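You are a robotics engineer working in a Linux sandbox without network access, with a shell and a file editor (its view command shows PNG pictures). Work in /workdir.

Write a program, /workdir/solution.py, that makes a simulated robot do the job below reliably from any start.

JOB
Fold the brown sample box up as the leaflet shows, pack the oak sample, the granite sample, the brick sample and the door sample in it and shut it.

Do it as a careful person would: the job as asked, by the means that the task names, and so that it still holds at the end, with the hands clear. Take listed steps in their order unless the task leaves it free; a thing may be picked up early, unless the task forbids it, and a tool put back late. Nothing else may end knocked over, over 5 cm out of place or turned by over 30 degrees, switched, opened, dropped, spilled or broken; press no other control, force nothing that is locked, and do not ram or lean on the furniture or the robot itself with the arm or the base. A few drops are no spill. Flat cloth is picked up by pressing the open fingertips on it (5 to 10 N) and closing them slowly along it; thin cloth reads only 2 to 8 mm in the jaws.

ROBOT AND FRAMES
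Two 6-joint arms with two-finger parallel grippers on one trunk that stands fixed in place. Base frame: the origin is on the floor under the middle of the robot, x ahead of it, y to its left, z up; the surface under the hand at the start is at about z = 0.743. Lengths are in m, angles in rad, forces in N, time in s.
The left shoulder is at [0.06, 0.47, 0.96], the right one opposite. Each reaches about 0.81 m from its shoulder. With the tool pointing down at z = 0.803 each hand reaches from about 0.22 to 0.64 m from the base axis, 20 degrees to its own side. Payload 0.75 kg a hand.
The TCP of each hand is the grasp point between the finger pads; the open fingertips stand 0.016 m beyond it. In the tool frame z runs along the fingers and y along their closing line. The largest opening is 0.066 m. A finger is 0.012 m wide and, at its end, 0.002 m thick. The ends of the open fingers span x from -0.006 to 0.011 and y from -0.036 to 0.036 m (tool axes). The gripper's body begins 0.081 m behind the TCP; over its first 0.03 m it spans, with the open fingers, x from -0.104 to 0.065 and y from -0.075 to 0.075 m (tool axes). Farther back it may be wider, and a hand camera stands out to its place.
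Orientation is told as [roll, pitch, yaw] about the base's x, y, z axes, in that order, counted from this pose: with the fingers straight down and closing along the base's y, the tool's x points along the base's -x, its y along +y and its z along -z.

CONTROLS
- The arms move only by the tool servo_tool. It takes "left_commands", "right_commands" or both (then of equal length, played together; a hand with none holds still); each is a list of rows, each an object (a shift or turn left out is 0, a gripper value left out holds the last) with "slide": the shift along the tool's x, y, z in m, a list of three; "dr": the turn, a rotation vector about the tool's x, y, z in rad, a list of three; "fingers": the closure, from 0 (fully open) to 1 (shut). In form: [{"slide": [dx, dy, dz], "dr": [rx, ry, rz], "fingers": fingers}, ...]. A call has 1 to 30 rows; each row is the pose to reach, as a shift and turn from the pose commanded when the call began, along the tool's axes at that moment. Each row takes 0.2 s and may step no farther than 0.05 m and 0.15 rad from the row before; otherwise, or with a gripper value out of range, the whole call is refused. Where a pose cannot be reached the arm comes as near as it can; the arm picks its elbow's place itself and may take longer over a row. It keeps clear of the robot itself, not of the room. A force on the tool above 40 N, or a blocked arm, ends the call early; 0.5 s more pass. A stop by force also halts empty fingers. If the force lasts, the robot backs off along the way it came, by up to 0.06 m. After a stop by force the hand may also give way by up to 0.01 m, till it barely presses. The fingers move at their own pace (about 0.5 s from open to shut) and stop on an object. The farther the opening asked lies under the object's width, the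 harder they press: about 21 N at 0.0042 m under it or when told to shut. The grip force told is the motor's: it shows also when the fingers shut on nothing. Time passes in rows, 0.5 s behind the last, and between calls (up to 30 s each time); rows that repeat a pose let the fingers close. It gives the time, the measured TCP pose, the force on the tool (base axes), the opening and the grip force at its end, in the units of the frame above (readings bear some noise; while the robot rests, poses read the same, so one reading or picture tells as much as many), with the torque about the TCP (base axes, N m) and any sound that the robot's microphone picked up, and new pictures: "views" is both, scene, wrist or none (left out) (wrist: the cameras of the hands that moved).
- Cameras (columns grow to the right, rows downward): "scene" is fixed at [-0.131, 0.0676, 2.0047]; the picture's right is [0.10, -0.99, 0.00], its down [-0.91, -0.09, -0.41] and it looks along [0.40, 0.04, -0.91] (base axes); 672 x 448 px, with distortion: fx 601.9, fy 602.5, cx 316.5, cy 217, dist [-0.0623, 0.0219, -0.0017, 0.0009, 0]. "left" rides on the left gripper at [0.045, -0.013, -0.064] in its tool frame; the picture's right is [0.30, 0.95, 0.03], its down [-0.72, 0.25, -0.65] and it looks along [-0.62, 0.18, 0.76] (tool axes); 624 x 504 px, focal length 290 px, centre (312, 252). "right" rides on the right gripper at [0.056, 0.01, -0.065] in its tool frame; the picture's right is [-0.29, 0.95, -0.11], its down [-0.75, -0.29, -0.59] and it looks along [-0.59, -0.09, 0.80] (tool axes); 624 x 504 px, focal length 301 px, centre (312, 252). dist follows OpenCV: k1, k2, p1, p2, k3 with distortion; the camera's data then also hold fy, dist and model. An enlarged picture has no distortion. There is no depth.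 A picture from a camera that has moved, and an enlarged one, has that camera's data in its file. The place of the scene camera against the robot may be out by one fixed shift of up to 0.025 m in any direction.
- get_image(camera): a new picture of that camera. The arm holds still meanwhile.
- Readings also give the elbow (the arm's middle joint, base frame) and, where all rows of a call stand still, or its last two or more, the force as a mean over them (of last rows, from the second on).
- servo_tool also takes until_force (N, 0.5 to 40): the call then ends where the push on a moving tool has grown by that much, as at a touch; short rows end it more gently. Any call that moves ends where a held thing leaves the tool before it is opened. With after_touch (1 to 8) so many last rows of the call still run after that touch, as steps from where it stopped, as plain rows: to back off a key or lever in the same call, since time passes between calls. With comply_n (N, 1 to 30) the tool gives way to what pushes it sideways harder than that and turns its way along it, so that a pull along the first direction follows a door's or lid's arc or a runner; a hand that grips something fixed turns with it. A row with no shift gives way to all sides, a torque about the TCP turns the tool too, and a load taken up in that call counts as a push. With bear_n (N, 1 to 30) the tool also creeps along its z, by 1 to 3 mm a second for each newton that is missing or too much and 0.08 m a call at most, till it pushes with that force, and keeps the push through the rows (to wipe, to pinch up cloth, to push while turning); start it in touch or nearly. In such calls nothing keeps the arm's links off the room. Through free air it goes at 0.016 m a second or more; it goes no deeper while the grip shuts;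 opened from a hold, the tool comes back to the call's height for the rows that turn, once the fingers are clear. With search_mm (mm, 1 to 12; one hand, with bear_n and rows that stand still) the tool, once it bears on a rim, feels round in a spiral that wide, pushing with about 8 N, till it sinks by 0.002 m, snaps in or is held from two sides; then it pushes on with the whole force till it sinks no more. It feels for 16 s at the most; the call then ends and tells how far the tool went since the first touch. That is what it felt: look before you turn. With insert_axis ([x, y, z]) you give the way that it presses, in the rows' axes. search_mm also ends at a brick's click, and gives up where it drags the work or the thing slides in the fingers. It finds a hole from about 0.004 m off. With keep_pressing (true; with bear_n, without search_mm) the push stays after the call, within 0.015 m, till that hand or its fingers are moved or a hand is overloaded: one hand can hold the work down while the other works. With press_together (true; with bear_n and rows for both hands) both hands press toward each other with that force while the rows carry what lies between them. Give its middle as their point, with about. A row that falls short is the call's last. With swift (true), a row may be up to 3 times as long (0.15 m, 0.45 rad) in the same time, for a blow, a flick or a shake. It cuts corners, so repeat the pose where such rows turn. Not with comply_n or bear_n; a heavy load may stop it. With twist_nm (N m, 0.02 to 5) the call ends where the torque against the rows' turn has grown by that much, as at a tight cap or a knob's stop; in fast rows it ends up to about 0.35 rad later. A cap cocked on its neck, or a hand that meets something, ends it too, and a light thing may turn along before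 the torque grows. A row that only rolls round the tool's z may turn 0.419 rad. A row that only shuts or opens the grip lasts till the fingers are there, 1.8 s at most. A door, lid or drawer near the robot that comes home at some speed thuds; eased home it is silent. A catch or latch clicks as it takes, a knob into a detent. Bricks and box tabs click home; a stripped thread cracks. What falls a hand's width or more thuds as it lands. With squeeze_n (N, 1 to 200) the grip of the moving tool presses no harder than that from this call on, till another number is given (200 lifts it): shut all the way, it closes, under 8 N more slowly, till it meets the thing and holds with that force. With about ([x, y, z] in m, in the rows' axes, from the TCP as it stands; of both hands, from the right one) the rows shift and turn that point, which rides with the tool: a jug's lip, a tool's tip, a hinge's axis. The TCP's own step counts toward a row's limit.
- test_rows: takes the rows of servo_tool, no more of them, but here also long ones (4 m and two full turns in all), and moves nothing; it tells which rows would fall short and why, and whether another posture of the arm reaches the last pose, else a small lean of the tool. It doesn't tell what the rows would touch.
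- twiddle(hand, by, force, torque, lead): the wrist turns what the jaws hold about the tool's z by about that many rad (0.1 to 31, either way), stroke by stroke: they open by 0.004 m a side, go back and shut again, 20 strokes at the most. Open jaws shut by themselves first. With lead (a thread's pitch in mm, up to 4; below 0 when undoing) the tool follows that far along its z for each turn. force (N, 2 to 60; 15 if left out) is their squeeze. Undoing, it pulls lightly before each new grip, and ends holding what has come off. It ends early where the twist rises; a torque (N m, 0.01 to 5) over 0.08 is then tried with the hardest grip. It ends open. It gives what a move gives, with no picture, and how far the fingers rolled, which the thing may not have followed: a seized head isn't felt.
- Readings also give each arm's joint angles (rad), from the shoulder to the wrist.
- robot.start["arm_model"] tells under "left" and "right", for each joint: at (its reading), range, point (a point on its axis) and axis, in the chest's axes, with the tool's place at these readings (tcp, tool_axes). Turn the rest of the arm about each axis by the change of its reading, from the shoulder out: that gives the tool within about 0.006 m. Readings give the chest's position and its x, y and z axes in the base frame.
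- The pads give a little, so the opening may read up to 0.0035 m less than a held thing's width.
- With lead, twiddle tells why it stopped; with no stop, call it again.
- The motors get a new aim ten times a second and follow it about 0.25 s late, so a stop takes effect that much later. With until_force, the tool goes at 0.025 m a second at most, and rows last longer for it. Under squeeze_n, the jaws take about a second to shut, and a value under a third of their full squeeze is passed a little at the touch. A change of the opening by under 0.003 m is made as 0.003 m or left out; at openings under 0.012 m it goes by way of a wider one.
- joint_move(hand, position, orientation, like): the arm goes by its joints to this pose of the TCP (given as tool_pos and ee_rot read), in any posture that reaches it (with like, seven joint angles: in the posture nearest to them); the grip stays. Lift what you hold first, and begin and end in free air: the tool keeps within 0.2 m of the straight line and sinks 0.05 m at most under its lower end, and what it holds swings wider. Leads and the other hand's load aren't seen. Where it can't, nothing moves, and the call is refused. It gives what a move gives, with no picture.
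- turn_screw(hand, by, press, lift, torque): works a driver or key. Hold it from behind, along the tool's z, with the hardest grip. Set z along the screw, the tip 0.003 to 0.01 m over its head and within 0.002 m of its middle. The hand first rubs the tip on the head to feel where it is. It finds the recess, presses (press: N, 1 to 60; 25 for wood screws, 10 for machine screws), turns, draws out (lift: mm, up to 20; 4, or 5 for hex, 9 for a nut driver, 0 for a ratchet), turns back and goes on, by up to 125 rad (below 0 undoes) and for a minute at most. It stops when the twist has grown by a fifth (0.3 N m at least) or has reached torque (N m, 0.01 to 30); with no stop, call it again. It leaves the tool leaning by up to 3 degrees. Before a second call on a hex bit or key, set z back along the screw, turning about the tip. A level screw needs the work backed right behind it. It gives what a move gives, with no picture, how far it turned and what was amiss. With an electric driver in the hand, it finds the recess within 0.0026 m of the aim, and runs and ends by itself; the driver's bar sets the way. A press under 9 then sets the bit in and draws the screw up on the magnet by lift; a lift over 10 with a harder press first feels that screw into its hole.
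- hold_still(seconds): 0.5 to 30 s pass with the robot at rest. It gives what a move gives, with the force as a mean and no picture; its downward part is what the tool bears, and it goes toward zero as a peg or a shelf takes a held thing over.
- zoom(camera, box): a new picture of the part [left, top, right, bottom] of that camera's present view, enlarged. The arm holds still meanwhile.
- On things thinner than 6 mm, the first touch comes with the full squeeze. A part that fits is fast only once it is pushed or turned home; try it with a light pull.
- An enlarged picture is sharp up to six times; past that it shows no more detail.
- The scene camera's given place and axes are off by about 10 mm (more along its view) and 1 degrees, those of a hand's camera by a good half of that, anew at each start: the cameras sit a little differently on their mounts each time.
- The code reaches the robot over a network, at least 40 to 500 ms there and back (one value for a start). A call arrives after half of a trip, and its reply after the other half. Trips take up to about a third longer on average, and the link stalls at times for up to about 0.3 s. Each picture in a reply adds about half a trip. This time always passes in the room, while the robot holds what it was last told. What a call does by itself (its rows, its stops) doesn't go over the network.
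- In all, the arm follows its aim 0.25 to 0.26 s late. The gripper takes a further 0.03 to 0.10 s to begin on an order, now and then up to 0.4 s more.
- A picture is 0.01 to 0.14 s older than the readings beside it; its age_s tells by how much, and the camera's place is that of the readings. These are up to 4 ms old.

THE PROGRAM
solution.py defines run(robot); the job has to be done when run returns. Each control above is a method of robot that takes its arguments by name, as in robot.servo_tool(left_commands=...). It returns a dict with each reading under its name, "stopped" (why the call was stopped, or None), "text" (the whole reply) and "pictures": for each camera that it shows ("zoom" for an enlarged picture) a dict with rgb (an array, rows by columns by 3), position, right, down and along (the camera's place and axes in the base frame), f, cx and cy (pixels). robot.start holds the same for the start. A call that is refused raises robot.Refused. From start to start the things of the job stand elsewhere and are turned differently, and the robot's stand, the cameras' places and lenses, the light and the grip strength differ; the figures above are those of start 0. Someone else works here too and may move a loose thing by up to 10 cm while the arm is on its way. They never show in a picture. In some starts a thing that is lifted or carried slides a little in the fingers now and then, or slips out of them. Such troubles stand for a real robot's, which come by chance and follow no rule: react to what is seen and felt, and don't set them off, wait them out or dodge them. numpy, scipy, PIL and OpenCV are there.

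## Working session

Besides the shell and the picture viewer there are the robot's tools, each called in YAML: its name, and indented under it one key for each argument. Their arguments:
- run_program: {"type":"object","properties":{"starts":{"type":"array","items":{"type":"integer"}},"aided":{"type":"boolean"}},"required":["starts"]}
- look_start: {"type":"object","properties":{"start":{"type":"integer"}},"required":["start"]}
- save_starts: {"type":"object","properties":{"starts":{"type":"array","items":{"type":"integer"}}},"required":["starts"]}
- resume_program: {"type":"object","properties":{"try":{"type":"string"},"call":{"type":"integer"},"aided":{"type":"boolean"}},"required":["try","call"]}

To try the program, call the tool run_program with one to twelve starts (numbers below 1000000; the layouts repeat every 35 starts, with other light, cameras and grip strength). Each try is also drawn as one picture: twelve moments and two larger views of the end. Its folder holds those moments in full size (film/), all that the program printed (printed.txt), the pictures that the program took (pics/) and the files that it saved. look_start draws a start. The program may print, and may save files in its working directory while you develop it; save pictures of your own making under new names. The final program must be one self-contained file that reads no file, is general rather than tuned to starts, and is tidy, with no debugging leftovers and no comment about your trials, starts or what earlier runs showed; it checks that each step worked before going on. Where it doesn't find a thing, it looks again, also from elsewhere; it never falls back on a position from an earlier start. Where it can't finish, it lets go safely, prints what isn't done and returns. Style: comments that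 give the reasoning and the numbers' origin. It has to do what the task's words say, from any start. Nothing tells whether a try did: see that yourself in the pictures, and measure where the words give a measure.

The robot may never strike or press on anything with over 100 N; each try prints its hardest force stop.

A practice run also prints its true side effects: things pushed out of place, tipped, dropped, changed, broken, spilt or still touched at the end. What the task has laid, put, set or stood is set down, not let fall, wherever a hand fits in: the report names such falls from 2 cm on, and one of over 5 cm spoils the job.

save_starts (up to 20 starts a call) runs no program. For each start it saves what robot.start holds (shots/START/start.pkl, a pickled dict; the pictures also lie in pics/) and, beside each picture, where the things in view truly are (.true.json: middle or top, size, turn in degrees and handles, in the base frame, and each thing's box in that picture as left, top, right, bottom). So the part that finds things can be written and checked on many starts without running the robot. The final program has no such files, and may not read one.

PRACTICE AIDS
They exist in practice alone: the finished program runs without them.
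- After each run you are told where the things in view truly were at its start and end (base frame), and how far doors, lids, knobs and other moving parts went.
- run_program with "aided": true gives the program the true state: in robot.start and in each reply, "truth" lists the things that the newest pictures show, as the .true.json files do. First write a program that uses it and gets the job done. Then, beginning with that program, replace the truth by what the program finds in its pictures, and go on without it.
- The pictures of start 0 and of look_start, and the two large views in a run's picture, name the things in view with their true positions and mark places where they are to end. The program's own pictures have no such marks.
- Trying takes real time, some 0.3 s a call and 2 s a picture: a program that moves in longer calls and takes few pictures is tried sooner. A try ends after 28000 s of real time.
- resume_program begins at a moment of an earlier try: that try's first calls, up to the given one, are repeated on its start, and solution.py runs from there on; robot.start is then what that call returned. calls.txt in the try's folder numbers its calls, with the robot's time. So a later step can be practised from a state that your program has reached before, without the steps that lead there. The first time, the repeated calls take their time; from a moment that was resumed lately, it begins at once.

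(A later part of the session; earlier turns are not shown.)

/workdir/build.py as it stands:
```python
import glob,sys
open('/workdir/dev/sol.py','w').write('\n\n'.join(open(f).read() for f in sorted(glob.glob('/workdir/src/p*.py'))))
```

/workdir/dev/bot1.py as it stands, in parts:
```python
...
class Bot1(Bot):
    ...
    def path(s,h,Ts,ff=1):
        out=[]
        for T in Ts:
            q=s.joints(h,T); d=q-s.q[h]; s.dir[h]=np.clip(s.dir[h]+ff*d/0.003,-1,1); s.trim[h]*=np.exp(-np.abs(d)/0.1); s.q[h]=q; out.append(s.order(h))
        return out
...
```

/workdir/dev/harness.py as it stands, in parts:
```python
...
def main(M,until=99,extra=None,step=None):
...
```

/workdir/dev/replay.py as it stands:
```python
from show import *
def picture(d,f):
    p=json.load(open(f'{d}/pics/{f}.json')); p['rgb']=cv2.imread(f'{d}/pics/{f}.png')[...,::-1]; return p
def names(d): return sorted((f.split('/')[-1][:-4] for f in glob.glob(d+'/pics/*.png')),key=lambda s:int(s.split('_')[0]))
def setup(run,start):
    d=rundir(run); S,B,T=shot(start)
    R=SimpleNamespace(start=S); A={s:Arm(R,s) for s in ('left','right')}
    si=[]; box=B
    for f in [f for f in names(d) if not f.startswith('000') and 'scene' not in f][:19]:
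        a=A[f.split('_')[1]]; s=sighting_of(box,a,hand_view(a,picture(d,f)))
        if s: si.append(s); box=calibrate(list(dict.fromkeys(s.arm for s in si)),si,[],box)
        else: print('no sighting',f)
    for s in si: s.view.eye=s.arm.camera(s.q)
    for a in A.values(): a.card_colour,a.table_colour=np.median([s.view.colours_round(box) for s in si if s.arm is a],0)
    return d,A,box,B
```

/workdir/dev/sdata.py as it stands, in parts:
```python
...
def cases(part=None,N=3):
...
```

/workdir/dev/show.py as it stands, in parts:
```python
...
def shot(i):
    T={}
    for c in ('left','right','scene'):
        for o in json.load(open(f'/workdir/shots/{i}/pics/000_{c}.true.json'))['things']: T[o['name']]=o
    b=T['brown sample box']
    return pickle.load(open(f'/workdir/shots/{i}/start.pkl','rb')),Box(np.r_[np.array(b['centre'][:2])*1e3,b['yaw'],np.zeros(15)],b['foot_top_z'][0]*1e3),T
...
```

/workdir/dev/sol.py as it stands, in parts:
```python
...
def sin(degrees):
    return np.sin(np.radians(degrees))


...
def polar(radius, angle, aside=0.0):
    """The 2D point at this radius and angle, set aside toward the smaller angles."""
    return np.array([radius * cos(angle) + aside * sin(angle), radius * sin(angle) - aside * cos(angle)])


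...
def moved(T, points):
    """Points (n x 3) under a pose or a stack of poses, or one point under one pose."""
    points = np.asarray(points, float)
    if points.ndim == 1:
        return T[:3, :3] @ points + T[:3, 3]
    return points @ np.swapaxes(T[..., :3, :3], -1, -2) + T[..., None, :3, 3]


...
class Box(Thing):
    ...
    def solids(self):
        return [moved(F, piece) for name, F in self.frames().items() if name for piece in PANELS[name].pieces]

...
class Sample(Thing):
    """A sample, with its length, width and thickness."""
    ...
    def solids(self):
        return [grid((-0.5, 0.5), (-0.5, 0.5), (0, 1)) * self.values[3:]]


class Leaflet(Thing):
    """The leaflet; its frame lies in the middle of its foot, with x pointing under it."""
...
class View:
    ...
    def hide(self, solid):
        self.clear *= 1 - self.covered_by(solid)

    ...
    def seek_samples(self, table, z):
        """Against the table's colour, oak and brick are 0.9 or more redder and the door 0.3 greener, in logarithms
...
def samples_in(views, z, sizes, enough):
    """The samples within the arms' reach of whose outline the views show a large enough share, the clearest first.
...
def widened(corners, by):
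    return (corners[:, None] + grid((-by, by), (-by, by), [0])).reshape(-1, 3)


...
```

```bash
cd /workdir && cat > dev/d.py <<'EOF'
from sdata import *
import sol
for st,a,box,V,sm,T in cases(int(sys.argv[1]),6):
    if 'leaflet' in T:
        o=T['leaflet']; yaw=o['yaw']+90; L=Leaflet([*(np.array(o['centre'][:2])*1e3-polar(96,yaw)),yaw],box.z)
        for v in V: v.hide(moved(L.pose,widened(L.solids()[0],6)))
    for v in V: v.seek_samples(a.table_colour,box.z)
    for W,en in ((V[:3],.75),(V[:3],.5),(V,.5))[:2+(len(V)>3)]:
        t=time.process_time(); F=samples_in(W,box.z,[Sample.USUAL,(68,20.5,45)],en)
        def who(s):
            n,t=min(sm.items(),key=lambda t:norm(s.values[:2]-t[1].values[:2]))
            return n[0] if norm(s.values[:2]-t.values[:2])<10 and abs(sin(s.values[2]-t.values[2]))<.1 and s.values[5]<30 else str(s.values.round())
        print(st,len(W),en,''.join(map(who,F)),'%.0fs'%(time.process_time()-t),end=' | ')
    print(flush=True)
EOF
export OMP_NUM_THREADS=1 OPENBLAS_NUM_THREADS=1; (python3 dev/d.py 0 >tmp/p0.txt &  python3 dev/d.py 1 >tmp/p1.txt; wait); cat tmp/p0.txt tmp/p1.txt
```

```text
20 3 0.75 bodg 1s | 20 3 0.5 bodg[710. 339.  68.  67.  45.  21.] 1s | 
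22 3 0.75 bdog 1s | 22 3 0.5 bdog[663. 246.  68.  72.  52.  21.] 1s | 
24 3 0.75 odbg 1s | 24 3 0.5 odbg[661. 304.  68.  68.  44.  21.] 1s | 
26 3 0.75 bodg 1s | 26 3 0.5 bodg 1s | 
28 3 0.75 bdgo 1s | 28 3 0.5 bdgo[652. 299.  40.  69.  45.  21.] 1s | 
30 3 0.75 bogd 1s | 30 3 0.5 bogd[777.  15.   9.  74.  49.  21.] 1s | 
105 3 0.75 bodg 1s | 105 3 0.5 bodg 1s | 
110 3 0.75 bdog 1s | 110 3 0.5 bdog[ 424. -349.  103.   71.   19.   45.] 1s | 
116 3 0.75 bodg[757. 305.  57.  79.  48.  21.] 1s | 116 3 0.5 bodg[757. 305.  57.  79.  48.  21.] 1s | 
123 3 0.75 bod 0s | 123 3 0.5 bodg 1s | 123 6 0.5 bodg 1s | 
135 3 0.75 obdg 1s | 135 3 0.5 obdg[ 209. -232.   53.   73.   25.   45.][787.  18.   8.  69.  50.  21.] 1s | 
33 3 0.75 dobg[716. 252.  57.  81.  46.  21.] 1s | 33 3 0.5 dobg[716. 252.  57.  81.  46.  21.] 1s | 33 6 0.5 odbg[717. 257.  58.  78.  47.  21.] 1s | 
21 3 0.75 odbg 1s | 21 3 0.5 odbg 1s | 
23 3 0.75 dobg 1s | 23 3 0.5 dobg[677. 333.  37.  68.  45.  20.] 1s | 
25 3 0.75 odbg 1s | 25 3 0.5 odbg[607. 184. 126.  70.  46.  20.] 1s | 
27 3 0.75 obgd 1s | 27 3 0.5 obgd[652. 196. 116.  70.  50.  21.] 1s | 
29 3 0.75 bdog 1s | 29 3 0.5 bdog[691.  17.  89.  70.  18.  45.] 1s | 
31 3 0.75 obdg 1s | 31 3 0.5 obdg[660. 311.  35.  82.  45.  21.] 1s | 
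107 3 0.75 bdog 1s | 107 3 0.5 bdog[674. 241.  64.  82.  51.  21.] 1s | 
113 3 0.75 obdg 1s | 113 3 0.5 obdg[679. 255. 158.  68.  46.  20.][617.  44.  87.  73.  16.  45.] 1s | 
120 3 0.75 dbog 1s | 120 3 0.5 dbog[766. 221.  54.  81.  50.  21.] 1s | 
133 3 0.75 obdg 1s | 133 3 0.5 obdg 1s | 
32 3 0.75 dbg[762. 302.  56.  68.  27.  45.] 1s | 32 3 0.5 dbg[762. 302.  56.  68.  27.  45.][708. 155.  52.  83.  49.  21.] 1s | 32 6 0.5 bodg 1s | 
34 3 0.75 bodg 1s | 34 3 0.5 bodg[ 427. -373.   98.   68.   26.   45.] 1s | 
```

```bash
cd /workdir && python3 - <<'EOF'
import cv2,numpy as np
fs=['139','168','174','190','196','212','218','233']
ims=[cv2.resize(cv2.imread(f'runs/084_start133/pics/{f}_left.png'),None,fx=.7,fy=.7) for f in fs]
cv2.imwrite('tmp/o.png',np.vstack([np.hstack(ims[:4]),np.hstack(ims[4:])]))
EOF
sed -n 95,225p runs/084_start133/calls.txt | awk '{printf "%s:%s%s ", $1,$2,($4=="servo_tool"?"":" "$4)}'
```

```text
95:244.9 96:246.2 97:247.1 98:248.2 99:249.1 100:251.2 101:253.4 102:260.2 103:261.9 104:262.0 get_image 105:266.7 106:266.9 get_image 107:275.0 108:277.1 109:277.2 get_image 110:278.6 111:279.9 112:281.0 113:282.1 114:283.1 115:284.6 116:285.7 117:286.6 118:288.2 119:289.1 120:290.5 121:291.4 122:292.3 123:293.2 124:294.6 125:295.4 126:296.8 127:297.7 128:298.6 129:299.5 130:300.5 131:301.9 132:303.9 133:306.4 134:313.2 135:315.1 136:315.3 get_image 137:320.0 138:320.1 get_image 139:328.3 140:330.4 141:330.5 get_image 142:331.9 143:333.0 144:334.1 145:335.1 146:336.2 147:337.3 148:338.4 149:339.4 150:348.0 151:349.3 152:350.5 153:352.8 154:359.6 155:361.1 156:361.3 get_image 157:366.0 158:366.2 get_image 159:374.3 160:376.0 161:376.1 get_image 162:377.7 163:378.8 164:379.9 165:381.0 166:382.0 167:383.1 168:384.2 169:385.2 170:397.1 171:398.6 172:400.0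 173:402.2 174:409.0 175:410.1 176:410.2 get_image 177:414.9 178:415.1 get_image 179:423.3 180:425.0 181:425.2 get_image 182:426.7 183:427.8 184:428.9 185:429.9 186:431.0 187:432.1 188:433.1 189:434.2 190:442.9 191:444.3 192:445.6 193:447.8 194:454.6 195:454.8 get_image 196:459.4 197:459.6 get_image 198:464.1 199:464.4 get_image 200:465.8 201:468.0 202:469.1 203:470.2 204:471.8 205:474.2 206:478.6 207:478.8 get_image 208:483.4 209:483.6 get_image 210:491.2 211:493.3 212:493.4 get_image 213:494.9 214:496.1 215:497.2 216:498.3 217:499.3 218:500.5 219:501.6 220:502.7 221:503.8 222:505.0 223:505.9 224:507.0 225:507.8 
```

View /workdir/tmp/o.png

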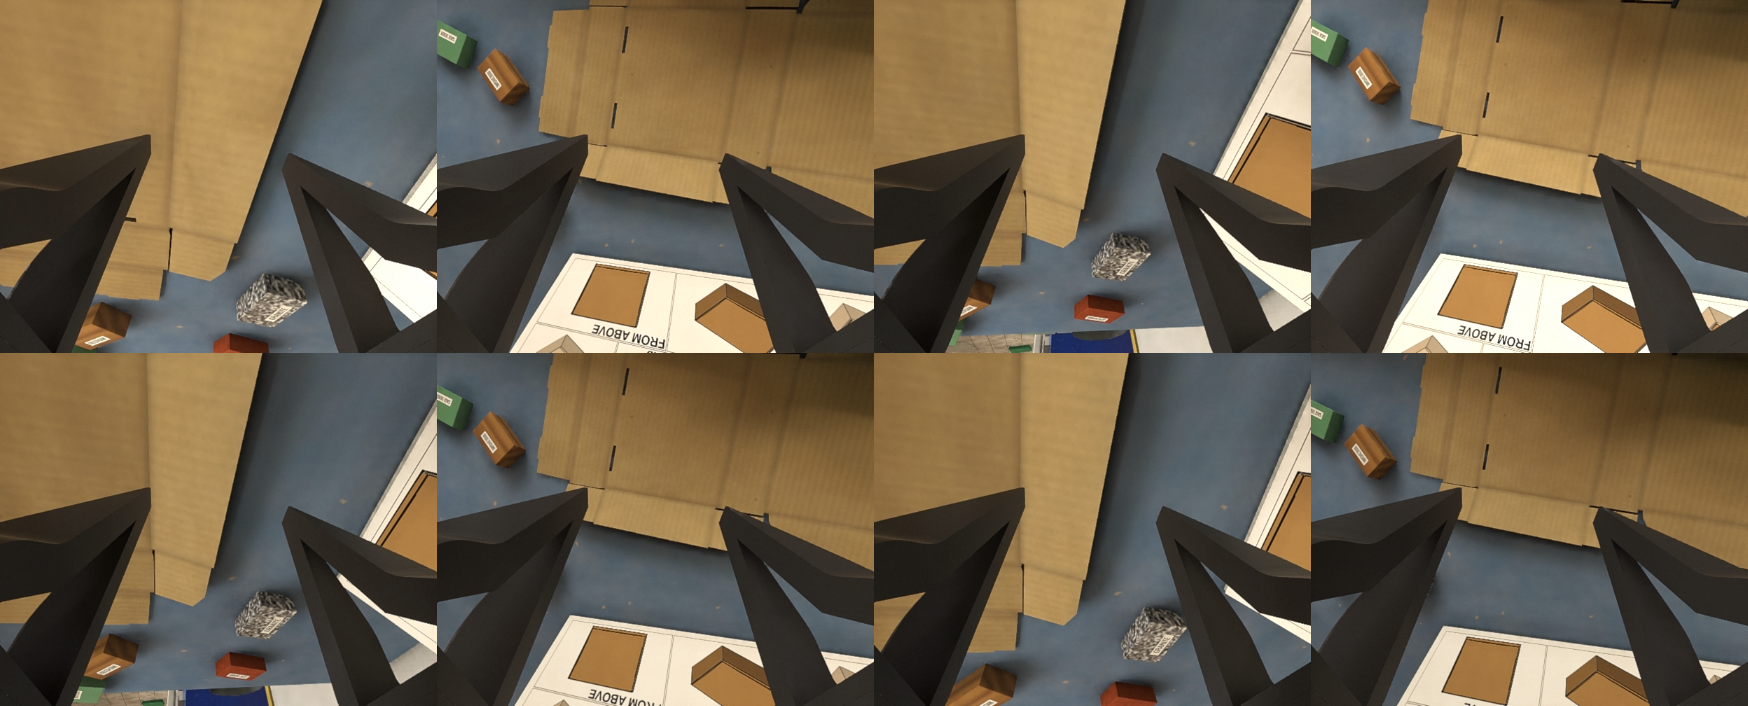

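```bash
cd /workdir && cat tmp/stub.py; cat dev/harness.py; cat dev/t.py; python3 - <<'EOF'
import sys; sys.path[:0]=['dev']
from show import *
print([i for i in (20,22,24,28,30,116,33,32,27,31,107,113,120) if 'leaflet' in shot(i)[2]])
EOF
```

```text
import sys; sys.path.insert(0,'/workdir/dev')
import sol, harness
run=harness.main(sol)
"""Development wrapper: logs calls, truth and states; resumes from saved states."""
import sys, pickle, glob, time, traceback, functools, copy
import numpy as np
np.set_printoptions(precision=1,suppress=True,linewidth=220)
P=None
def _proxy(): return P
SHORT={'bottom':'b','front wall':'fw','wall top':'wt','inner wall':'iw','back wall':'bw','lid':'l','tuck':'lf','far side':'rs','near side':'ls','far front ear':'rfe','near front ear':'lfe','far back ear':'rbe','near back ear':'lbe','far wing':'rlw','near wing':'llw'}
class Proxy:
    def __init__(s,robot): s.r=robot; s.start=robot.start; s.n=0; s.log=[]; s.truth={}; s.ang={}; s.last=robot.start; s.fmax=0; s.txt=open('log.txt','w'); s.states=[]; s.meas=[]; s.depth=0
    def __reduce__(s): return _proxy,()
    def say(s,*a): a=[{k:round(v) for k,v in x.items() if abs(v)>1} if isinstance(x,dict) else x for x in a]; print(s.n,'%.0fs'%s.last['t'],' '*s.depth,*a,file=s.txt,flush=True)
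    def __getattr__(s,name):
        if name.startswith('__'): raise AttributeError(name)
        f=getattr(s.r,name)
        if name=='Refused': return f
        def call(**kw):
            try: r=f(**kw)
            except s.r.Refused as e: s.say('REFUSED',name,str(e)[:200]); raise
            s.n+=1
            if 'left_tool_pos' in r: s.last=r; s.fmax=max(s.fmax,np.linalg.norm(r['left_ft_force']))
            e={k:v for k,v in r.items() if k!='pictures'}; e['call']=name; e['n']=s.n; e['pictures']={c:{k:v for k,v in p.items() if k!='rgb'} for c,p in r.get('pictures',{}).items()}
            for c,p in r.get('pictures',{}).items(): p['id']=(s.n,c)
            if hasattr(s,'job'): e['at']=s.job.left.aim(); e['st']={h:(a.command.copy(),a.q.copy(),a.drift.copy(),kw.get(h+'_commands',[None])[-1],len(kw.get(h+'_commands',[]))) for h in ('left','right') for a in [getattr(s.job,h)]}
            s.log.append(e)
            for o in r.get('truth') or []:
                s.truth[o['name']]=o
                if 'now' in o: s.ang[''.join(w[0] for w in o['name'].split()[3:])]=o['now']
            if r.get('stopped'): s.say('STOP',r['stopped'][:110])
            for l in r['text'].split('\n'):
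                if 'heard' in l or 'reach' in l: s.say('!',l[:170])
            return r
        return call
def fmt(a):
    if isinstance(a,(float,np.floating)): return '%.1f'%a
    if isinstance(a,np.ndarray) and a.shape==(4,4): return str(a[:3,3].round())
    if hasattr(a,'values') and not callable(a.values): return str(a.values[:3].round())
    if callable(a): return ''
    if isinstance(a,(tuple,list)): return ' '.join(map(fmt,a))
    return str(a)[:40]
def state(job):
    b=job.box; T=P.truth.get('brown sample box'); L=P.__dict__.setdefault('shown',{}); o=[]
    for n,k in SHORT.items():
        v=(b[n],P.ang.get(k,np.nan))
        if max(abs(np.nan_to_num(np.subtract(v,L.get(n,(0,0))))))>2: L[n]=np.nan_to_num(v); o.append('%s=%.0f/%.0f'%(k,*v))
    return ' '.join(['%.0f %.0f %.1f'%tuple(b.values[:3])]+(['(d%.0f,%.0f,%.0f t%s)'%(*(b.values[:3]-[T['centre'][0]*1e3,T['centre'][1]*1e3,T['yaw']]),T.get('tilt'))] if T else [])+o).replace('/nan','')
def nearest(s):
    o=[(np.linalg.norm(np.array(o['centre'][:2])*1e3-s.values[:2]),n,o) for n,o in P.truth.items() if n.endswith('sample') and 'goal' not in n]
    if not o: return ''
    d,n,o=min(o,key=lambda x:x[0]); return '%s d%s %.0f size%s'%(n[:5],(s.values[:2]-np.array(o['centre'][:2])*1e3).round(),(s.values[2]-o['yaw']+90)%180-90,np.array(o.get('size',0))*1e3) if d<40 else '-'
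def instrument(M):
    def traced(cls,name,after=None,before=True):
        f=getattr(cls,name,None)
        if f is None: return
        @functools.wraps(f)
        def g(*a,**k):
            if before: P.say(name,fmt([getattr(x,'side',x) for x in a[1:]])); P.depth+=1
            try: r=f(*a,**k)
            except M.Setback as e:
                if not hasattr(e,'told'): e.told=1; P.say('SETBACK in',name,str(e)[:100])
                raise
            finally: P.depth-=before
            if after: after(r,*a)
            return r
        setattr(cls,name,g)
    def looked(r,job,*a): P.say('look',state(job),'n%d %.2f F%.0f'%(P.fit.points,P.fit.share,P.fmax)); P.fmax=0; keep()
    def measured(r,views,box,*a): P.fit=r if P.__dict__.get('fitn')!=P.n or r.points*r.share**3>P.fit.points*P.fit.share**3 else P.fit; P.fitn=P.n; P.meas.append(dict(n=P.n,views=[(v.lens,v.eye,np.packbits(v.clear>0)) for v in views],box=(box.values.copy(),box.z),args=a,out=r.thing.values.copy(),ang=dict(P.ang),truth=dict(P.truth)))
    for n in [n for c in M.Job.__mro__[:-1] for n,f in vars(c).items() if callable(f) and n[0]!='_' and n not in ('steps','pinch','steady','stop_steadying','withdraw','lid_gap','expect','rests','best_rest','free_round','from_box','room_for','in_tray','hemmed_in','look_in_tray','count_as_packed','release','reach_for','handle','let_creep','lean_share','work','park','travel','picture','scene','view_from','look','hover','handles','choose','approach','for_samples','samples_in','sight_blank','touch_blank','find_blank','attempt')]: traced(M.Job,n)
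    traced(M.Job,'look',looked,False); traced(M,'measure',measured,False)
    traced(M,'in_place',lambda r,*a:r<.8 and P.say('in_place %.2f'%r),False)
    traced(M,'fit_sample',lambda r,*a:P.say('sample',r.thing.values,r.points,'%.2f'%r.share,M.is_sample(r),nearest(r.thing)),False)
    traced(M,'find_in_tray',lambda r,v,b,s:P.say('tray',M.moved(M.inv(b.pose),r[0].pose[:3,3])[:2].round(),'%.2f'%r[1]),False)
    traced(M.Arm,'bear',lambda r,*a:None,False)
    traced(M.Room,'choose',lambda r,*a:P.say('choose',r[0].round(),*r[1],'lee %.0f'%r[2]),False)
    traced(M,'lid_rise',lambda r,*a:P.say('lid_gap',r),False)
    traced(M,'sighting_of',lambda r,*a:r or P.say('no sighting'),False)
    traced(M,'find_leaflet',lambda r,*a:P.say('leaflet',fmt(r)),False)
def keep():
    j=copy.copy(P.job)
    for k in ('sightings','scene_view'): j.__dict__.pop(k,None)
    P.states.append((P.n,P.last['t'],np.array(P.last['left_tool_pos']),P.step,pickle.dumps(j),dict(P.ang)))
def main(M,until=99,extra=None,step=None):
    instrument(M)
    def run(robot):
        global P; P=Proxy(robot); P.step=0; t0=time.time()
        if robot.start['t']<.5: P.job=M.Job(P)
        else:
            for f in sorted(glob.glob('/workdir/runs/*/states.pkl'))[::-1]:
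                m=[s for s in pickle.load(open(f,'rb')) if abs(robot.start['t']-s[1])<1.5 and abs(s[2]-robot.start['left_tool_pos']).max()<.002]
                if m: P.n,_,_,P.step,j,P.ang=m[-1]; P.job=pickle.loads(j); break
        for k,v in vars(M.Job(P)).items() if 'left' in robot.start.get('pictures',{}) and 'right' in robot.start['pictures'] else dict(outcomes=[{}],packed=[],carried=None).items(): P.job.__dict__.setdefault(k,v)
        for a in (P.job.left,P.job.right): a.__dict__.setdefault('clicks',2*P.job.__dict__.get('front_locked',0))
        if step is not None: P.step=step
        try:
            for P.step,(_,f) in list(enumerate(P.job.steps()))[P.step:until]:
                if P.n: keep()
                P.job.attempt(_,f)
            P.step=max(P.step,min(until,len(list(P.job.steps())))); keep()
            if extra: extra(P.job,P)
            P.say('DONE',state(P.job))
        except Exception: P.say('FAILED',[(f.name,f.lineno) for f in traceback.extract_tb(sys.exc_info()[2]) if f.name!='g'][-5:],repr(sys.exc_info()[1])[:300])
        finally:
            P.say('real %.0fs cpu %.0fs'%(time.time()-t0,time.process_time()))
            for n in ('log','states','meas'): pickle.dump(getattr(P,n),open(n+'.pkl','wb'))
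    return run
"""t.py RUN a b [side]: hand trace in the box's frame"""
from show import *
r,a,b=sys.argv[1],int(sys.argv[2]),int(sys.argv[3]); side=(sys.argv[4:]+['left'])[0]
L,J=load(r,a); B=inv(J.box.pose); arm=getattr(J,side)
for e in L:
    if a<=e['n']<=b and 'left_opening' in e and e['st'][side][4]:
        arm.reply=e; aim=(B@arm.true(e['st'][side][1]))[:3,3]
        print(e['n'],'aim %d,%d,%d d %.0f,%.0f,%.0f F %.0f,%.0f,%.0f'%(*aim,*((B@arm.at())[:3,3]-aim),*(B[:3,:3]@e[side+'_ft_force'])),'o%.0f g%.0f'%(arm.opening(),e[side+'_grasp_force']))
[]
```

```bash
cd /workdir && sed -i 's/M.is_sample(r),/M.is_sample(r,.5),/' dev/harness.py && python3 build.py && cat > solution.py <<'EOF'
import sys; sys.path.insert(0,'/workdir/dev')
import sol, harness
run=harness.main(sol,until=4)
EOF
```

```text
(no output)
```

run_program:
  starts: [133,32,135,105]
  aided: true

```text
start 133: the program ran to its end; ended at 729 s after 307 calls; force stops 0; side effects: none; picture: runs/087_start133/film.png
truly, at the start (base frame, m): brown sample box middle [0.34, 0.213, 0.749], turned 13.0 degrees; oak sample middle [0.411, -0.035, 0.759], turned 60.0 degrees; brown sample box inside top [0.34, 0.215, 0.75], turned 13.0 degrees; granite sample middle [0.569, 0.099, 0.757], turned 90.0 degrees; brick sample middle [0.605, -0.038, 0.757], turned -9.0 degrees; door sample middle [0.39, -0.158, 0.756], turned -95.0 degrees; brown sample box right back ear middle [0.437, 0.345, 0.749], turned to 0.0 degrees (shut 90.0, open 0.0); brown sample box right side middle [0.461, 0.24, 0.749], turned to 0.0 degrees (shut 90.0, open 0.0); brown sample box inner wall middle [0.377, 0.047, 0.749], turned to -0.0 degrees (shut 90.0, open 0.0); leaflet middle [0.638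, 0.402, 0.88], turned -70.0 degrees; brown sample box wall top middle [0.371, 0.076, 0.749], turned to -0.0 degrees (shut 90.0, open 0.0); brown sample box back wall middle [0.316, 0.32, 0.749], turned to -0.0 degrees (shut 90.0, open 0.0); brown sample box front wall middle [0.364, 0.107, 0.749], turned to -0.0 degrees (shut 90.0, open 0.0); brown sample box left front ear middle [0.243, 0.081, 0.749], turned to -0.0 degrees (shut 90.0, open 0.0); brown sample box right lid wing middle [0.403, 0.449, 0.749], turned to 0.0 degrees (shut 90.0, open 0.0); brown sample box right front ear middle [0.485, 0.135, 0.749], turned to -0.0 degrees (shut 90.0, open 0.0)
truly, at the end (base frame, m): brown sample box middle [0.403, 0.316, 0.749], turned 34.0 degrees; oak sample middle [0.411, -0.035, 0.759], turned 60.0 degrees; brown sample box inside top [0.402, 0.318, 0.751], turned 34.0 degrees; granite sample middle [0.569, 0.099, 0.757], turned 90.0 degrees; brick sample middle [0.605, -0.038, 0.757], turned -9.0 degrees; door sample middle [0.39, -0.158, 0.756], turned -95.0 degrees; brown sample box left side middle [0.321, 0.262, 0.777], turned to 86.2 degrees (shut 90.0, open 0.0); brown sample box left back ear middle [0.258, 0.349, 0.776], turned to -8.5 degrees (shut 90.0, open 0.0); brown sample box left front ear middle [0.376, 0.17, 0.776], turned to -8.3 degrees (shut 90.0, open 0.0); brown sample box back wall middle [0.342, 0.407, 0.749], turned to -0.1 degrees (shut 90.0, open 0.0); brown sample box front wall middle [0.463, 0.225, 0.749], turned to 0.5 degrees (shut 90.0, open 0.0); brown sample box left lid wing middle [0.188, 0.434, 0.749], turned to 0.1 degrees (shut 90.0, open 0.0); brown sample box wall top middle [0.48, 0.199, 0.749], turned to 0.0 degrees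 (shut 90.0, open 0.0); brown sample box right side middle [0.484, 0.37, 0.777], turned to 86.7 degrees (shut 90.0, open 0.0); brown sample box inner wall middle [0.497, 0.174, 0.75], turned to 0.0 degrees (shut 90.0, open 0.0); brown sample box lid middle [0.285, 0.494, 0.749], turned to 0.1 degrees (shut 90.0, open 0.0)
truly, parts that move: brown sample box right back ear turns from 90 (shut) to 0 (open) degrees: 0 at the start, -25 to 0 on the way, -11.2 at the end; brown sample box right side turns from 90 (shut) to 0 (open) degrees: 0 at the start, 0 to 146.7 on the way, 86.7 at the end; brown sample box inner wall turns from 90 (shut) to 0 (open) degrees: -0 at the start, -0 to -0 on the way, 0 at the end; brown sample box wall top turns from 90 (shut) to 0 (open) degrees: -0 at the start, -0 to -0 on the way, 0 at the end; brown sample box back wall turns from 90 (shut) to 0 (open) degrees: -0 at the start, -0.8 to 0.1 on the way, -0.1 at the end; brown sample box front wall turns from 90 (shut) to 0 (open) degrees: -0 at the start, -0 to 0.5 on the way, 0.5 at the end; brown sample box left front ear turns from 90 (shut) to 0 (open) degrees: -0 at the start, -20.4 to 0.3 on the way, -8.3 at the end; brown sample box right lid wing turns from 90 (shut) to 0 (open) degrees: 0 at the start, 0 to 0 on the way, 0 at the end

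start 32: the program ran to its end; ended at 699 s after 280 calls; force stops 1, the hardest at 40 N; side effects: none; picture: runs/087_start32/film.png
truly, at the start (base frame, m): brown sample box middle [0.363, 0.147, 0.744], turned -8.0 degrees; oak sample middle [0.282, -0.277, 0.753], turned 162.0 degrees; brown sample box inside top [0.363, 0.149, 0.745], turned -8.0 degrees; granite sample middle [0.419, -0.258, 0.753], turned -177.0 degrees; brick sample middle [0.225, -0.134, 0.753], turned -112.0 degrees; door sample middle [0.504, -0.164, 0.751], turned -144.0 degrees; brown sample box front wall middle [0.348, 0.039, 0.744], turned to -0.0 degrees (shut 90.0, open 0.0); brown sample box wall top middle [0.344, 0.008, 0.744], turned to -0.0 degrees (shut 90.0, open 0.0); brown sample box left front ear middle [0.225, 0.058, 0.744], turned to -0.0 degrees (shut 90.0, open 0.0); brown sample box left side middle [0.24, 0.164, 0.744], turned to -0.0 degrees (shut 90.0, open 0.0); brown sample box inner wall middle [0.34, -0.022, 0.744], turned to -0.0 degrees (shut 90.0, open 0.0); brown sample box right front ear middle [0.471, 0.023, 0.744], turned to -0.0 degrees (shut 90.0, open 0.0); brown sample box right side middle [0.486, 0.13, 0.744], turned to 0.0 degrees (shut 90.0, open 0.0); brown sample box back wall middle [0.378, 0.255, 0.744], turned to -0.0 degrees (shut 90.0, open 0.0); brown sample box left back ear middle [0.255, 0.271, 0.744], turned to 0.0 degrees (shut 90.0, open 0.0); brown sample box right back ear middle [0.501, 0.236, 0.744], turned to 0.0 degrees (shut 90.0, open 0.0)
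truly, at the end (base frame, m): brown sample box middle [0.422, 0.259, 0.744], turned -7.0 degrees; oak sample middle [0.282, -0.277, 0.753], turned 162.0 degrees; brown sample box inside top [0.423, 0.261, 0.745], turned -7.0 degrees; granite sample middle [0.419, -0.258, 0.753], turned -177.0 degrees; door sample middle [0.504, -0.164, 0.751], turned -144.0 degrees; brown sample box left side middle [0.325, 0.272, 0.771], turned to 85.9 degrees (shut 90.0, open 0.0); brown sample box left front ear middle [0.307, 0.166, 0.771], turned to -7.3 degrees (shut 90.0, open 0.0); brown sample box left back ear middle [0.334, 0.379, 0.771], turned to -7.6 degrees (shut 90.0, open 0.0); brown sample box front wall middle [0.409, 0.151, 0.744], turned to 0.2 degrees (shut 90.0, open 0.0); brown sample box wall top middle [0.405, 0.12, 0.744], turned to 0.0 degrees (shut 90.0, open 0.0); brown sample box inner wall middle [0.401, 0.09, 0.744], turned to -0.0 degrees (shut 90.0, open 0.0); brown sample box back wall middle [0.436, 0.368, 0.744], turned to -0.2 degrees (shut 90.0, open 0.0); brown sample box right side middle [0.52, 0.247, 0.771], turned to 86.5 degrees (shut 90.0, open 0.0); brown sample box right front ear middle [0.511, 0.14, 0.771], turned to -10.4 degrees (shut 90.0, open 0.0); brown sample box left lid wing middle [0.337, 0.489, 0.744], turned to 0.1 degrees (shut 90.0, open 0.0); brown sample box right back ear middle [0.538, 0.353, 0.771], turned to -10.6 degrees (shut 90.0, open 0.0)
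truly, parts that move: brown sample box front wall turns from 90 (shut) to 0 (open) degrees: -0 at the start, -0 to 0.9 on the way, 0.2 at the end; brown sample box wall top turns from 90 (shut) to 0 (open) degrees: -0 at the start, -0 to -0 on the way, 0 at the end; brown sample box left front ear turns from 90 (shut) to 0 (open) degrees: -0 at the start, -18.8 to 0.9 on the way, -7.3 at the end; brown sample box left side turns from 90 (shut) to 0 (open) degrees: -0 at the start, -0 to 144.5 on the way, 85.9 at the end; brown sample box inner wall turns from 90 (shut) to 0 (open) degrees: -0 at the start, -0 to -0 on the way, -0 at the end; brown sample box right front ear turns from 90 (shut) to 0 (open) degrees: -0 at the start, -23.7 to -0 on the way, -10.4 at the end; brown sample box right side turns from 90 (shut) to 0 (open) degrees: 0 at the start, 0 to 146.3 on the way, 86.5 at the end; brown sample box back wall turns from 90 (shut) to 0 (open) degrees: -0 at the start, -0.4 to 0.1 on the way, -0.2 at the end
Setback while trying to fold the far side: stopped in row 1 (left hand): the force on the tool passed its limit at 40 N (the readings are from after the stop); the commanded pose is now the measured one.

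start 135: the program ran to its end; ended at 737 s after 323 calls; force stops 0; side effects: none; picture: runs/087_start135/film.png
truly, at the start (base frame, m): brown sample box middle [0.486, 0.172, 0.746], turned -11.0 degrees; oak sample middle [0.555, -0.172, 0.755], turned -116.0 degrees; brown sample box inside top [0.486, 0.174, 0.748], turned -11.0 degrees; granite sample middle [0.48, -0.077, 0.755], turned -155.0 degrees; brick sample middle [0.383, -0.135, 0.754], turned -47.0 degrees; door sample middle [0.267, -0.035, 0.754], turned 151.0 degrees; brown sample box left side middle [0.364, 0.196, 0.746], turned to 0.0 degrees (shut 90.0, open 0.0); brown sample box left back ear middle [0.385, 0.301, 0.746], turned to 0.0 degrees (shut 90.0, open 0.0); brown sample box back wall middle [0.507, 0.279, 0.746], turned to -0.0 degrees (shut 90.0, open 0.0); brown sample box left front ear middle [0.344, 0.09, 0.746], turned to -0.0 degrees (shut 90.0, open 0.0); brown sample box front wall middle [0.465, 0.065, 0.746], turned to -0.0 degrees (shut 90.0, open 0.0); brown sample box inner wall middle [0.453, 0.004, 0.746], turned to -0.0 degrees (shut 90.0, open 0.0); brown sample box left lid wing middle [0.416, 0.406, 0.746], turned to 0.0 degrees (shut 90.0, open 0.0); brown sample box wall top middle [0.459, 0.034, 0.746], turned to -0.0 degrees (shut 90.0, open 0.0); brown sample box lid middle [0.527, 0.381, 0.746], turned to -0.0 degrees (shut 90.0, open 0.0); brown sample box right side middle [0.608, 0.148, 0.746], turned to 0.0 degrees (shut 90.0, open 0.0)
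truly, at the end (base frame, m): brown sample box middle [0.487, 0.261, 0.747], turned 41.0 degrees; oak sample middle [0.555, -0.172, 0.755], turned -116.0 degrees; brown sample box inside top [0.486, 0.262, 0.748], turned 41.0 degrees; granite sample middle [0.48, -0.077, 0.755], turned -155.0 degrees; brick sample middle [0.383, -0.135, 0.754], turned -47.0 degrees; door sample middle [0.267, -0.035, 0.754], turned 151.0 degrees; brown sample box left side middle [0.413, 0.196, 0.774], turned to 86.4 degrees (shut 90.0, open 0.0); brown sample box left back ear middle [0.339, 0.273, 0.773], turned to -9.1 degrees (shut 90.0, open 0.0); brown sample box left front ear middle [0.48, 0.112, 0.773], turned to -8.9 degrees (shut 90.0, open 0.0); brown sample box back wall middle [0.415, 0.343, 0.746], turned to -1.8 degrees (shut 90.0, open 0.0); brown sample box front wall middle [0.559, 0.178, 0.747], turned to 0.7 degrees (shut 90.0, open 0.0); brown sample box left lid wing middle [0.259, 0.349, 0.74], turned to -0.0 degrees (shut 90.0, open 0.0); brown sample box wall top middle [0.579, 0.155, 0.747], turned to 0.0 degrees (shut 90.0, open 0.0); brown sample box right side middle [0.561, 0.325, 0.775], turned to 86.2 degrees (shut 90.0, open 0.0); brown sample box inner wall middle [0.599, 0.132, 0.748], turned to -0.0 degrees (shut 90.0, open 0.0); brown sample box lid middle [0.346, 0.421, 0.741], turned to -1.6 degrees (shut 90.0, open 0.0)
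truly, parts that move: brown sample box left side turns from 90 (shut) to 0 (open) degrees: 0 at the start, 0 to 145.4 on the way, 86.4 at the end; brown sample box left back ear turns from 90 (shut) to 0 (open) degrees: 0 at the start, -21.5 to 0 on the way, -9.1 at the end; brown sample box back wall turns from 90 (shut) to 0 (open) degrees: -0 at the start, -1.8 to 0.1 on the way, -1.8 at the end; brown sample box left front ear turns from 90 (shut) to 0 (open) degrees: -0 at the start, -21.3 to 0.4 on the way, -8.9 at the end; brown sample box front wall turns from 90 (shut) to 0 (open) degrees: -0 at the start, -0 to 0.9 on the way, 0.7 at the end; brown sample box inner wall turns from 90 (shut) to 0 (open) degrees: -0 at the start, -0 to -0 on the way, -0 at the end; brown sample box left lid wing turns from 90 (shut) to 0 (open) degrees: 0 at the start, 0 to 0 on the way, -0 at the end; brown sample box wall top turns from 90 (shut) to 0 (open) degrees: -0 at the start, -0 to -0 on the way, 0 at the end

start 105: the program ran to its end; ended at 592 s after 265 calls; force stops 0; side effects: none; picture: runs/087_start105/film.png
truly, at the start (base frame, m): brown sample box middle [0.335, 0.189, 0.745], turned 25.0 degrees; oak sample middle [0.542, -0.071, 0.755], turned 105.0 degrees; brown sample box inside top [0.335, 0.191, 0.746], turned 25.0 degrees; granite sample middle [0.396, -0.039, 0.754], turned -169.0 degrees; brick sample middle [0.283, -0.191, 0.753], turned 15.0 degrees; door sample middle [0.421, -0.134, 0.753], turned 32.0 degrees; brown sample box inner wall middle [0.407, 0.035, 0.745], turned to -0.0 degrees (shut 90.0, open 0.0); brown sample box left front ear middle [0.268, 0.039, 0.745], turned to -0.0 degrees (shut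 90.0, open 0.0); brown sample box wall top middle [0.395, 0.062, 0.745], turned to -0.0 degrees (shut 90.0, open 0.0); brown sample box left side middle [0.223, 0.137, 0.745], turned to 0.0 degrees (shut 90.0, open 0.0); brown sample box front wall middle [0.382, 0.09, 0.745], turned to -0.0 degrees (shut 90.0, open 0.0); brown sample box left back ear middle [0.177, 0.234, 0.745], turned to 0.0 degrees (shut 90.0, open 0.0); brown sample box back wall middle [0.289, 0.288, 0.745], turned to -0.0 degrees (shut 90.0, open 0.0); brown sample box right front ear middle [0.493, 0.144, 0.745], turned to -0.0 degrees (shut 90.0, open 0.0); brown sample box right side middle [0.448, 0.242, 0.745], turned to 0.0 degrees (shut 90.0, open 0.0); brown sample box left lid wing middle [0.141, 0.338, 0.745], turned to 0.0 degrees (shut 90.0, open 0.0)
truly, at the end (base frame, m): brown sample box middle [0.401, 0.247, 0.745], turned 33.0 degrees; oak sample middle [0.542, -0.071, 0.755], turned 105.0 degrees; brown sample box inside top [0.401, 0.249, 0.746], turned 33.0 degrees; granite sample middle [0.396, -0.039, 0.754], turned -169.0 degrees; brick sample middle [0.283, -0.191, 0.753], turned 15.0 degrees; door sample middle [0.421, -0.134, 0.753], turned 32.0 degrees; brown sample box left side middle [0.319, 0.194, 0.772], turned to 86.5 degrees (shut 90.0, open 0.0); brown sample box left back ear middle [0.257, 0.282, 0.772], turned to -9.2 degrees (shut 90.0, open 0.0); brown sample box left front ear middle [0.373, 0.101, 0.772], turned to -9.1 degrees (shut 90.0, open 0.0); brown sample box back wall middle [0.342, 0.339, 0.745], turned to -0.2 degrees (shut 90.0, open 0.0); brown sample box front wall middle [0.461, 0.155, 0.745], turned to 0.3 degrees (shut 90.0,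 open 0.0); brown sample box left lid wing middle [0.189, 0.368, 0.745], turned to 0.2 degrees (shut 90.0, open 0.0); brown sample box wall top middle [0.477, 0.13, 0.745], turned to 0.0 degrees (shut 90.0, open 0.0); brown sample box right side middle [0.484, 0.301, 0.772], turned to 85.7 degrees (shut 90.0, open 0.0); brown sample box inner wall middle [0.494, 0.104, 0.745], turned to -0.0 degrees (shut 90.0, open 0.0); brown sample box lid middle [0.286, 0.427, 0.745], turned to 0.1 degrees (shut 90.0, open 0.0)
truly, parts that move: brown sample box inner wall turns from 90 (shut) to 0 (open) degrees: -0 at the start, -0 to -0 on the way, -0 at the end; brown sample box left front ear turns from 90 (shut) to 0 (open) degrees: -0 at the start, -21.6 to 0.2 on the way, -9.1 at the end; brown sample box wall top turns from 90 (shut) to 0 (open) degrees: -0 at the start, -0 to -0 on the way, 0 at the end; brown sample box left side turns from 90 (shut) to 0 (open) degrees: 0 at the start, 0 to 145.6 on the way, 86.5 at the end; brown sample box front wall turns from 90 (shut) to 0 (open) degrees: -0 at the start, -0 to 0.3 on the way, 0.3 at the end; brown sample box left back ear turns from 90 (shut) to 0 (open) degrees: 0 at the start, -21.8 to 0.2 on the way, -9.2 at the end; brown sample box back wall turns from 90 (shut) to 0 (open) degrees: -0 at the start, -0.3 to 0.2 on the way, -0.2 at the end; brown sample box right front ear turns from 90 (shut) to 0 (open) degrees: -0 at the start, -21.4 to -0 on the way, -8.8 at the end
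```

```bash
cd /workdir && cp tmp/sol_084.py solution.py; for s in 133 32 135; do echo == $s; grep -v "sample\|choose" runs/087_start$s/log.txt | cut -c1-150; done
```

```text
== 133
0 0s  survey 
56 166s   leaflet [545. 380.  21.] 4.2
67 191s  clear_workplace 
67 191s   clear  120 175
79 229s  fold_flap far side 85 88 147
79 229s   pry_up far side
107 273s   look 330 218 12.6 (d-6,4,-0 t0) rs=7/8 n209 0.95 F30
107 273s   pry_up far side
135 312s    STOP stopped in row 7 (left hand): the held thing left the tool; the commanded pose is now the measured one
144 331s   look 319 218 12.2 (d-6,4,0 t0) rs=26/21 n192 0.98 F30
144 331s   bend far side 146.7
161 393s   look 324 218 12.0 (d-4,5,-0 t0) rs=90/87 rfe=-9/-11 rbe=-9/-11 n206 0.96 F20
161 393s  fold_flap near side 85 88 147
161 393s   pry_up near side
161 393s    slide_to [395. 320.  32.]
164 404s     in_place 0.70
174 428s    look 397 322 33.4 (d-5,7,0 t0) rbe=-14/-11 n392 0.89 F4
176 437s    in_place 0.78
196 469s   look 399 322 33.6 (d-6,6,1 t0) rs=88/87 n400 0.89 F30
196 469s   pry_up near side
220 516s   look 401 322 33.7 (d-5,6,-0 t0) ls=3/0 n385 0.85 F30
220 516s   pry_up near side
248 567s   look 405 325 34.0 (d-5,7,0 t0) ls=7/7 n398 0.89 F31
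248 567s   pry_up near side
251 581s    in_place 0.75
278 630s   look 409 327 34.6 (d-5,7,1 t0) ls=19/19 n390 0.87 F32
278 630s   bend near side 146.7
278 630s    slide_to [395. 320.  32.]
280 642s     in_place 0.76
290 663s    look 397 319 32.6 (d-5,6,1 t0) n375 0.86 F5
307 729s   look 398 322 33.6 (d-5,6,-0 t0) ls=86/86 lfe=-9/-8 lbe=-9/-8 n409 0.86 F19
307 729s  DONE 398 322 33.6 (d-5,6,-0 t0)
307 729s  real 696s cpu 63s
== 32
0 0s  survey 
57 170s   leaflet [644. 125. -16.] 3.9
68 196s  clear_workplace 
68 196s   clear  120 175
86 256s  fold_flap far side 85 88 147
86 256s   pry_up far side
120 310s   look 363 146 -8.3 (d4,-2,-0 t0) rs=7/7 n207 1.00 F28
120 310s   pry_up far side
147 355s    STOP stopped in row 1 (left hand): the force on the tool passed its limit at 40 N (the readings are from after the 
147 355s    SETBACK in bear stopped in row 1 (left hand): the force on the tool passed its limit at 40 N (the readings are from 
147 355s  let_go 
155 373s  look 353 151 -9.2 (d5,-3,-0 t0) rs=20/19 n211 0.99 F29
155 373s  fold_flap far side 85 88 147
155 373s   bend far side 146.7
176 441s   look 353 152 -8.9 (d5,-5,0 t0) rs=87/87 rfe=-9/-10 rbe=-11/-11 n184 0.98 F16
176 441s  fold_flap near side 85 88 147
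176 441s   pry_up near side
176 441s    slide_to [425. 160.  -8.]
179 454s     in_place 0.66
189 477s    look 425 162 -7.5 (d7,-1,-0 t0) n499 0.97 F8
216 529s   look 429 160 -7.0 (d6,-2,-0 t0) ls=8/7 n507 0.97 F31
216 529s   pry_up near side
239 567s    STOP stopped in row 5 (left hand): the held thing left the tool; the commanded pose is now the measured one
248 586s   look 434 159 -6.5 (d6,-2,-0 t0) ls=23/24 n496 0.98 F30
248 586s   bend near side 146.7
248 586s    slide_to [425. 260.  -8.]
250 603s     in_place 0.68
260 627s    look 426 258 -7.4 (d7,-3,-0 t0) n494 0.98 F7
280 698s   look 428 259 -7.4 (d6,-0,-0 t0) ls=85/86 lfe=-7/-7 lbe=-8/-8 n529 0.96 F18
280 698s  DONE 428 259 -7.4 (d6,-0,-0 t0)
280 698s  real 651s cpu 63s
== 135
0 0s  survey 
57 156s   leaflet [800. 118. -35.] 4.4
68 180s  clear_workplace 
68 180s   clear  120 175
80 218s  fold_flap far side 85 88 147
80 218s   pry_up far side
80 218s    slide_to [440.  220.  -11.4]
95 243s    look 444 212 -11.8 (d-2,-2,-1 t0) n199 0.96 F21
95 243s    slide_to [440.  220.  -11.8]
107 263s    look 442 214 -11.5 (d-1,-3,-1 t0) n199 0.97 F21
133 305s   look 443 216 -11.5 (d-2,-2,-0 t0) rs=6/5 n189 0.94 F29
133 305s   pry_up far side
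161 350s   look 432 220 -11.3 (d-1,-3,-0 t0) rs=17/16 n189 0.92 F28
161 350s   bend far side 146.7
161 350s    slide_to [425.  180.  -11.3]
174 372s    look 435 188 -12.6 (d-1,-2,-1 t0) n184 0.91 F25
174 372s    slide_to [425.  180.  -12.6]
186 391s    look 432 183 -13.1 (d-1,-2,-0 t0) n196 0.95 F24
186 391s    slide_to [455.  260.  -13.1]
200 414s    look 455 233 -8.6 (d-1,-3,-1 t0) n177 0.94 F22
216 473s   look 454 234 -7.9 (d-1,-4,0 t0) rs=87/86 rfe=-9/-9 rbe=-9/-9 n155 0.88 F13
216 473s  fold_flap near side 85 88 147
216 473s   pry_up near side
216 473s    slide_to [500. 240.   8.]
219 486s     in_place 0.72
229 508s    look 499 244 8.8 (d-0,-1,-0 t0) rbe=-11/-9 n419 0.85 F8
231 520s    in_place 0.55
257 557s   look 506 244 8.6 (d0,-1,-0 t0) ls=13/12 n439 0.88 F32
257 557s   pry_up near side
259 569s    in_place 0.47
264 582s    look 506 244 8.6 (d0,-1,-0 t0) n424 0.87 F4
288 621s    STOP stopped in row 3 (left hand): the held thing left the tool; the commanded pose is now the measured one
297 639s   look 513 244 9.3 (d0,-1,0 t0) ls=25/24 n418 0.86 F31
297 639s   bend near side 146.7
297 639s    slide_to [485. 260.  40.]
299 655s     in_place 0.71
309 677s    look 486 259 40.5 (d-1,-1,-1 t0) n360 0.83 F9
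323 737s   look 487 259 41.1 (d-0,-2,0 t0) ls=87/86 lfe=-10/-9 lbe=-12/-9 n402 0.83 F17
323 737s  DONE 487 259 41.1 (d-0,-2,0 t0)
323 737s  real 712s cpu 75s
```

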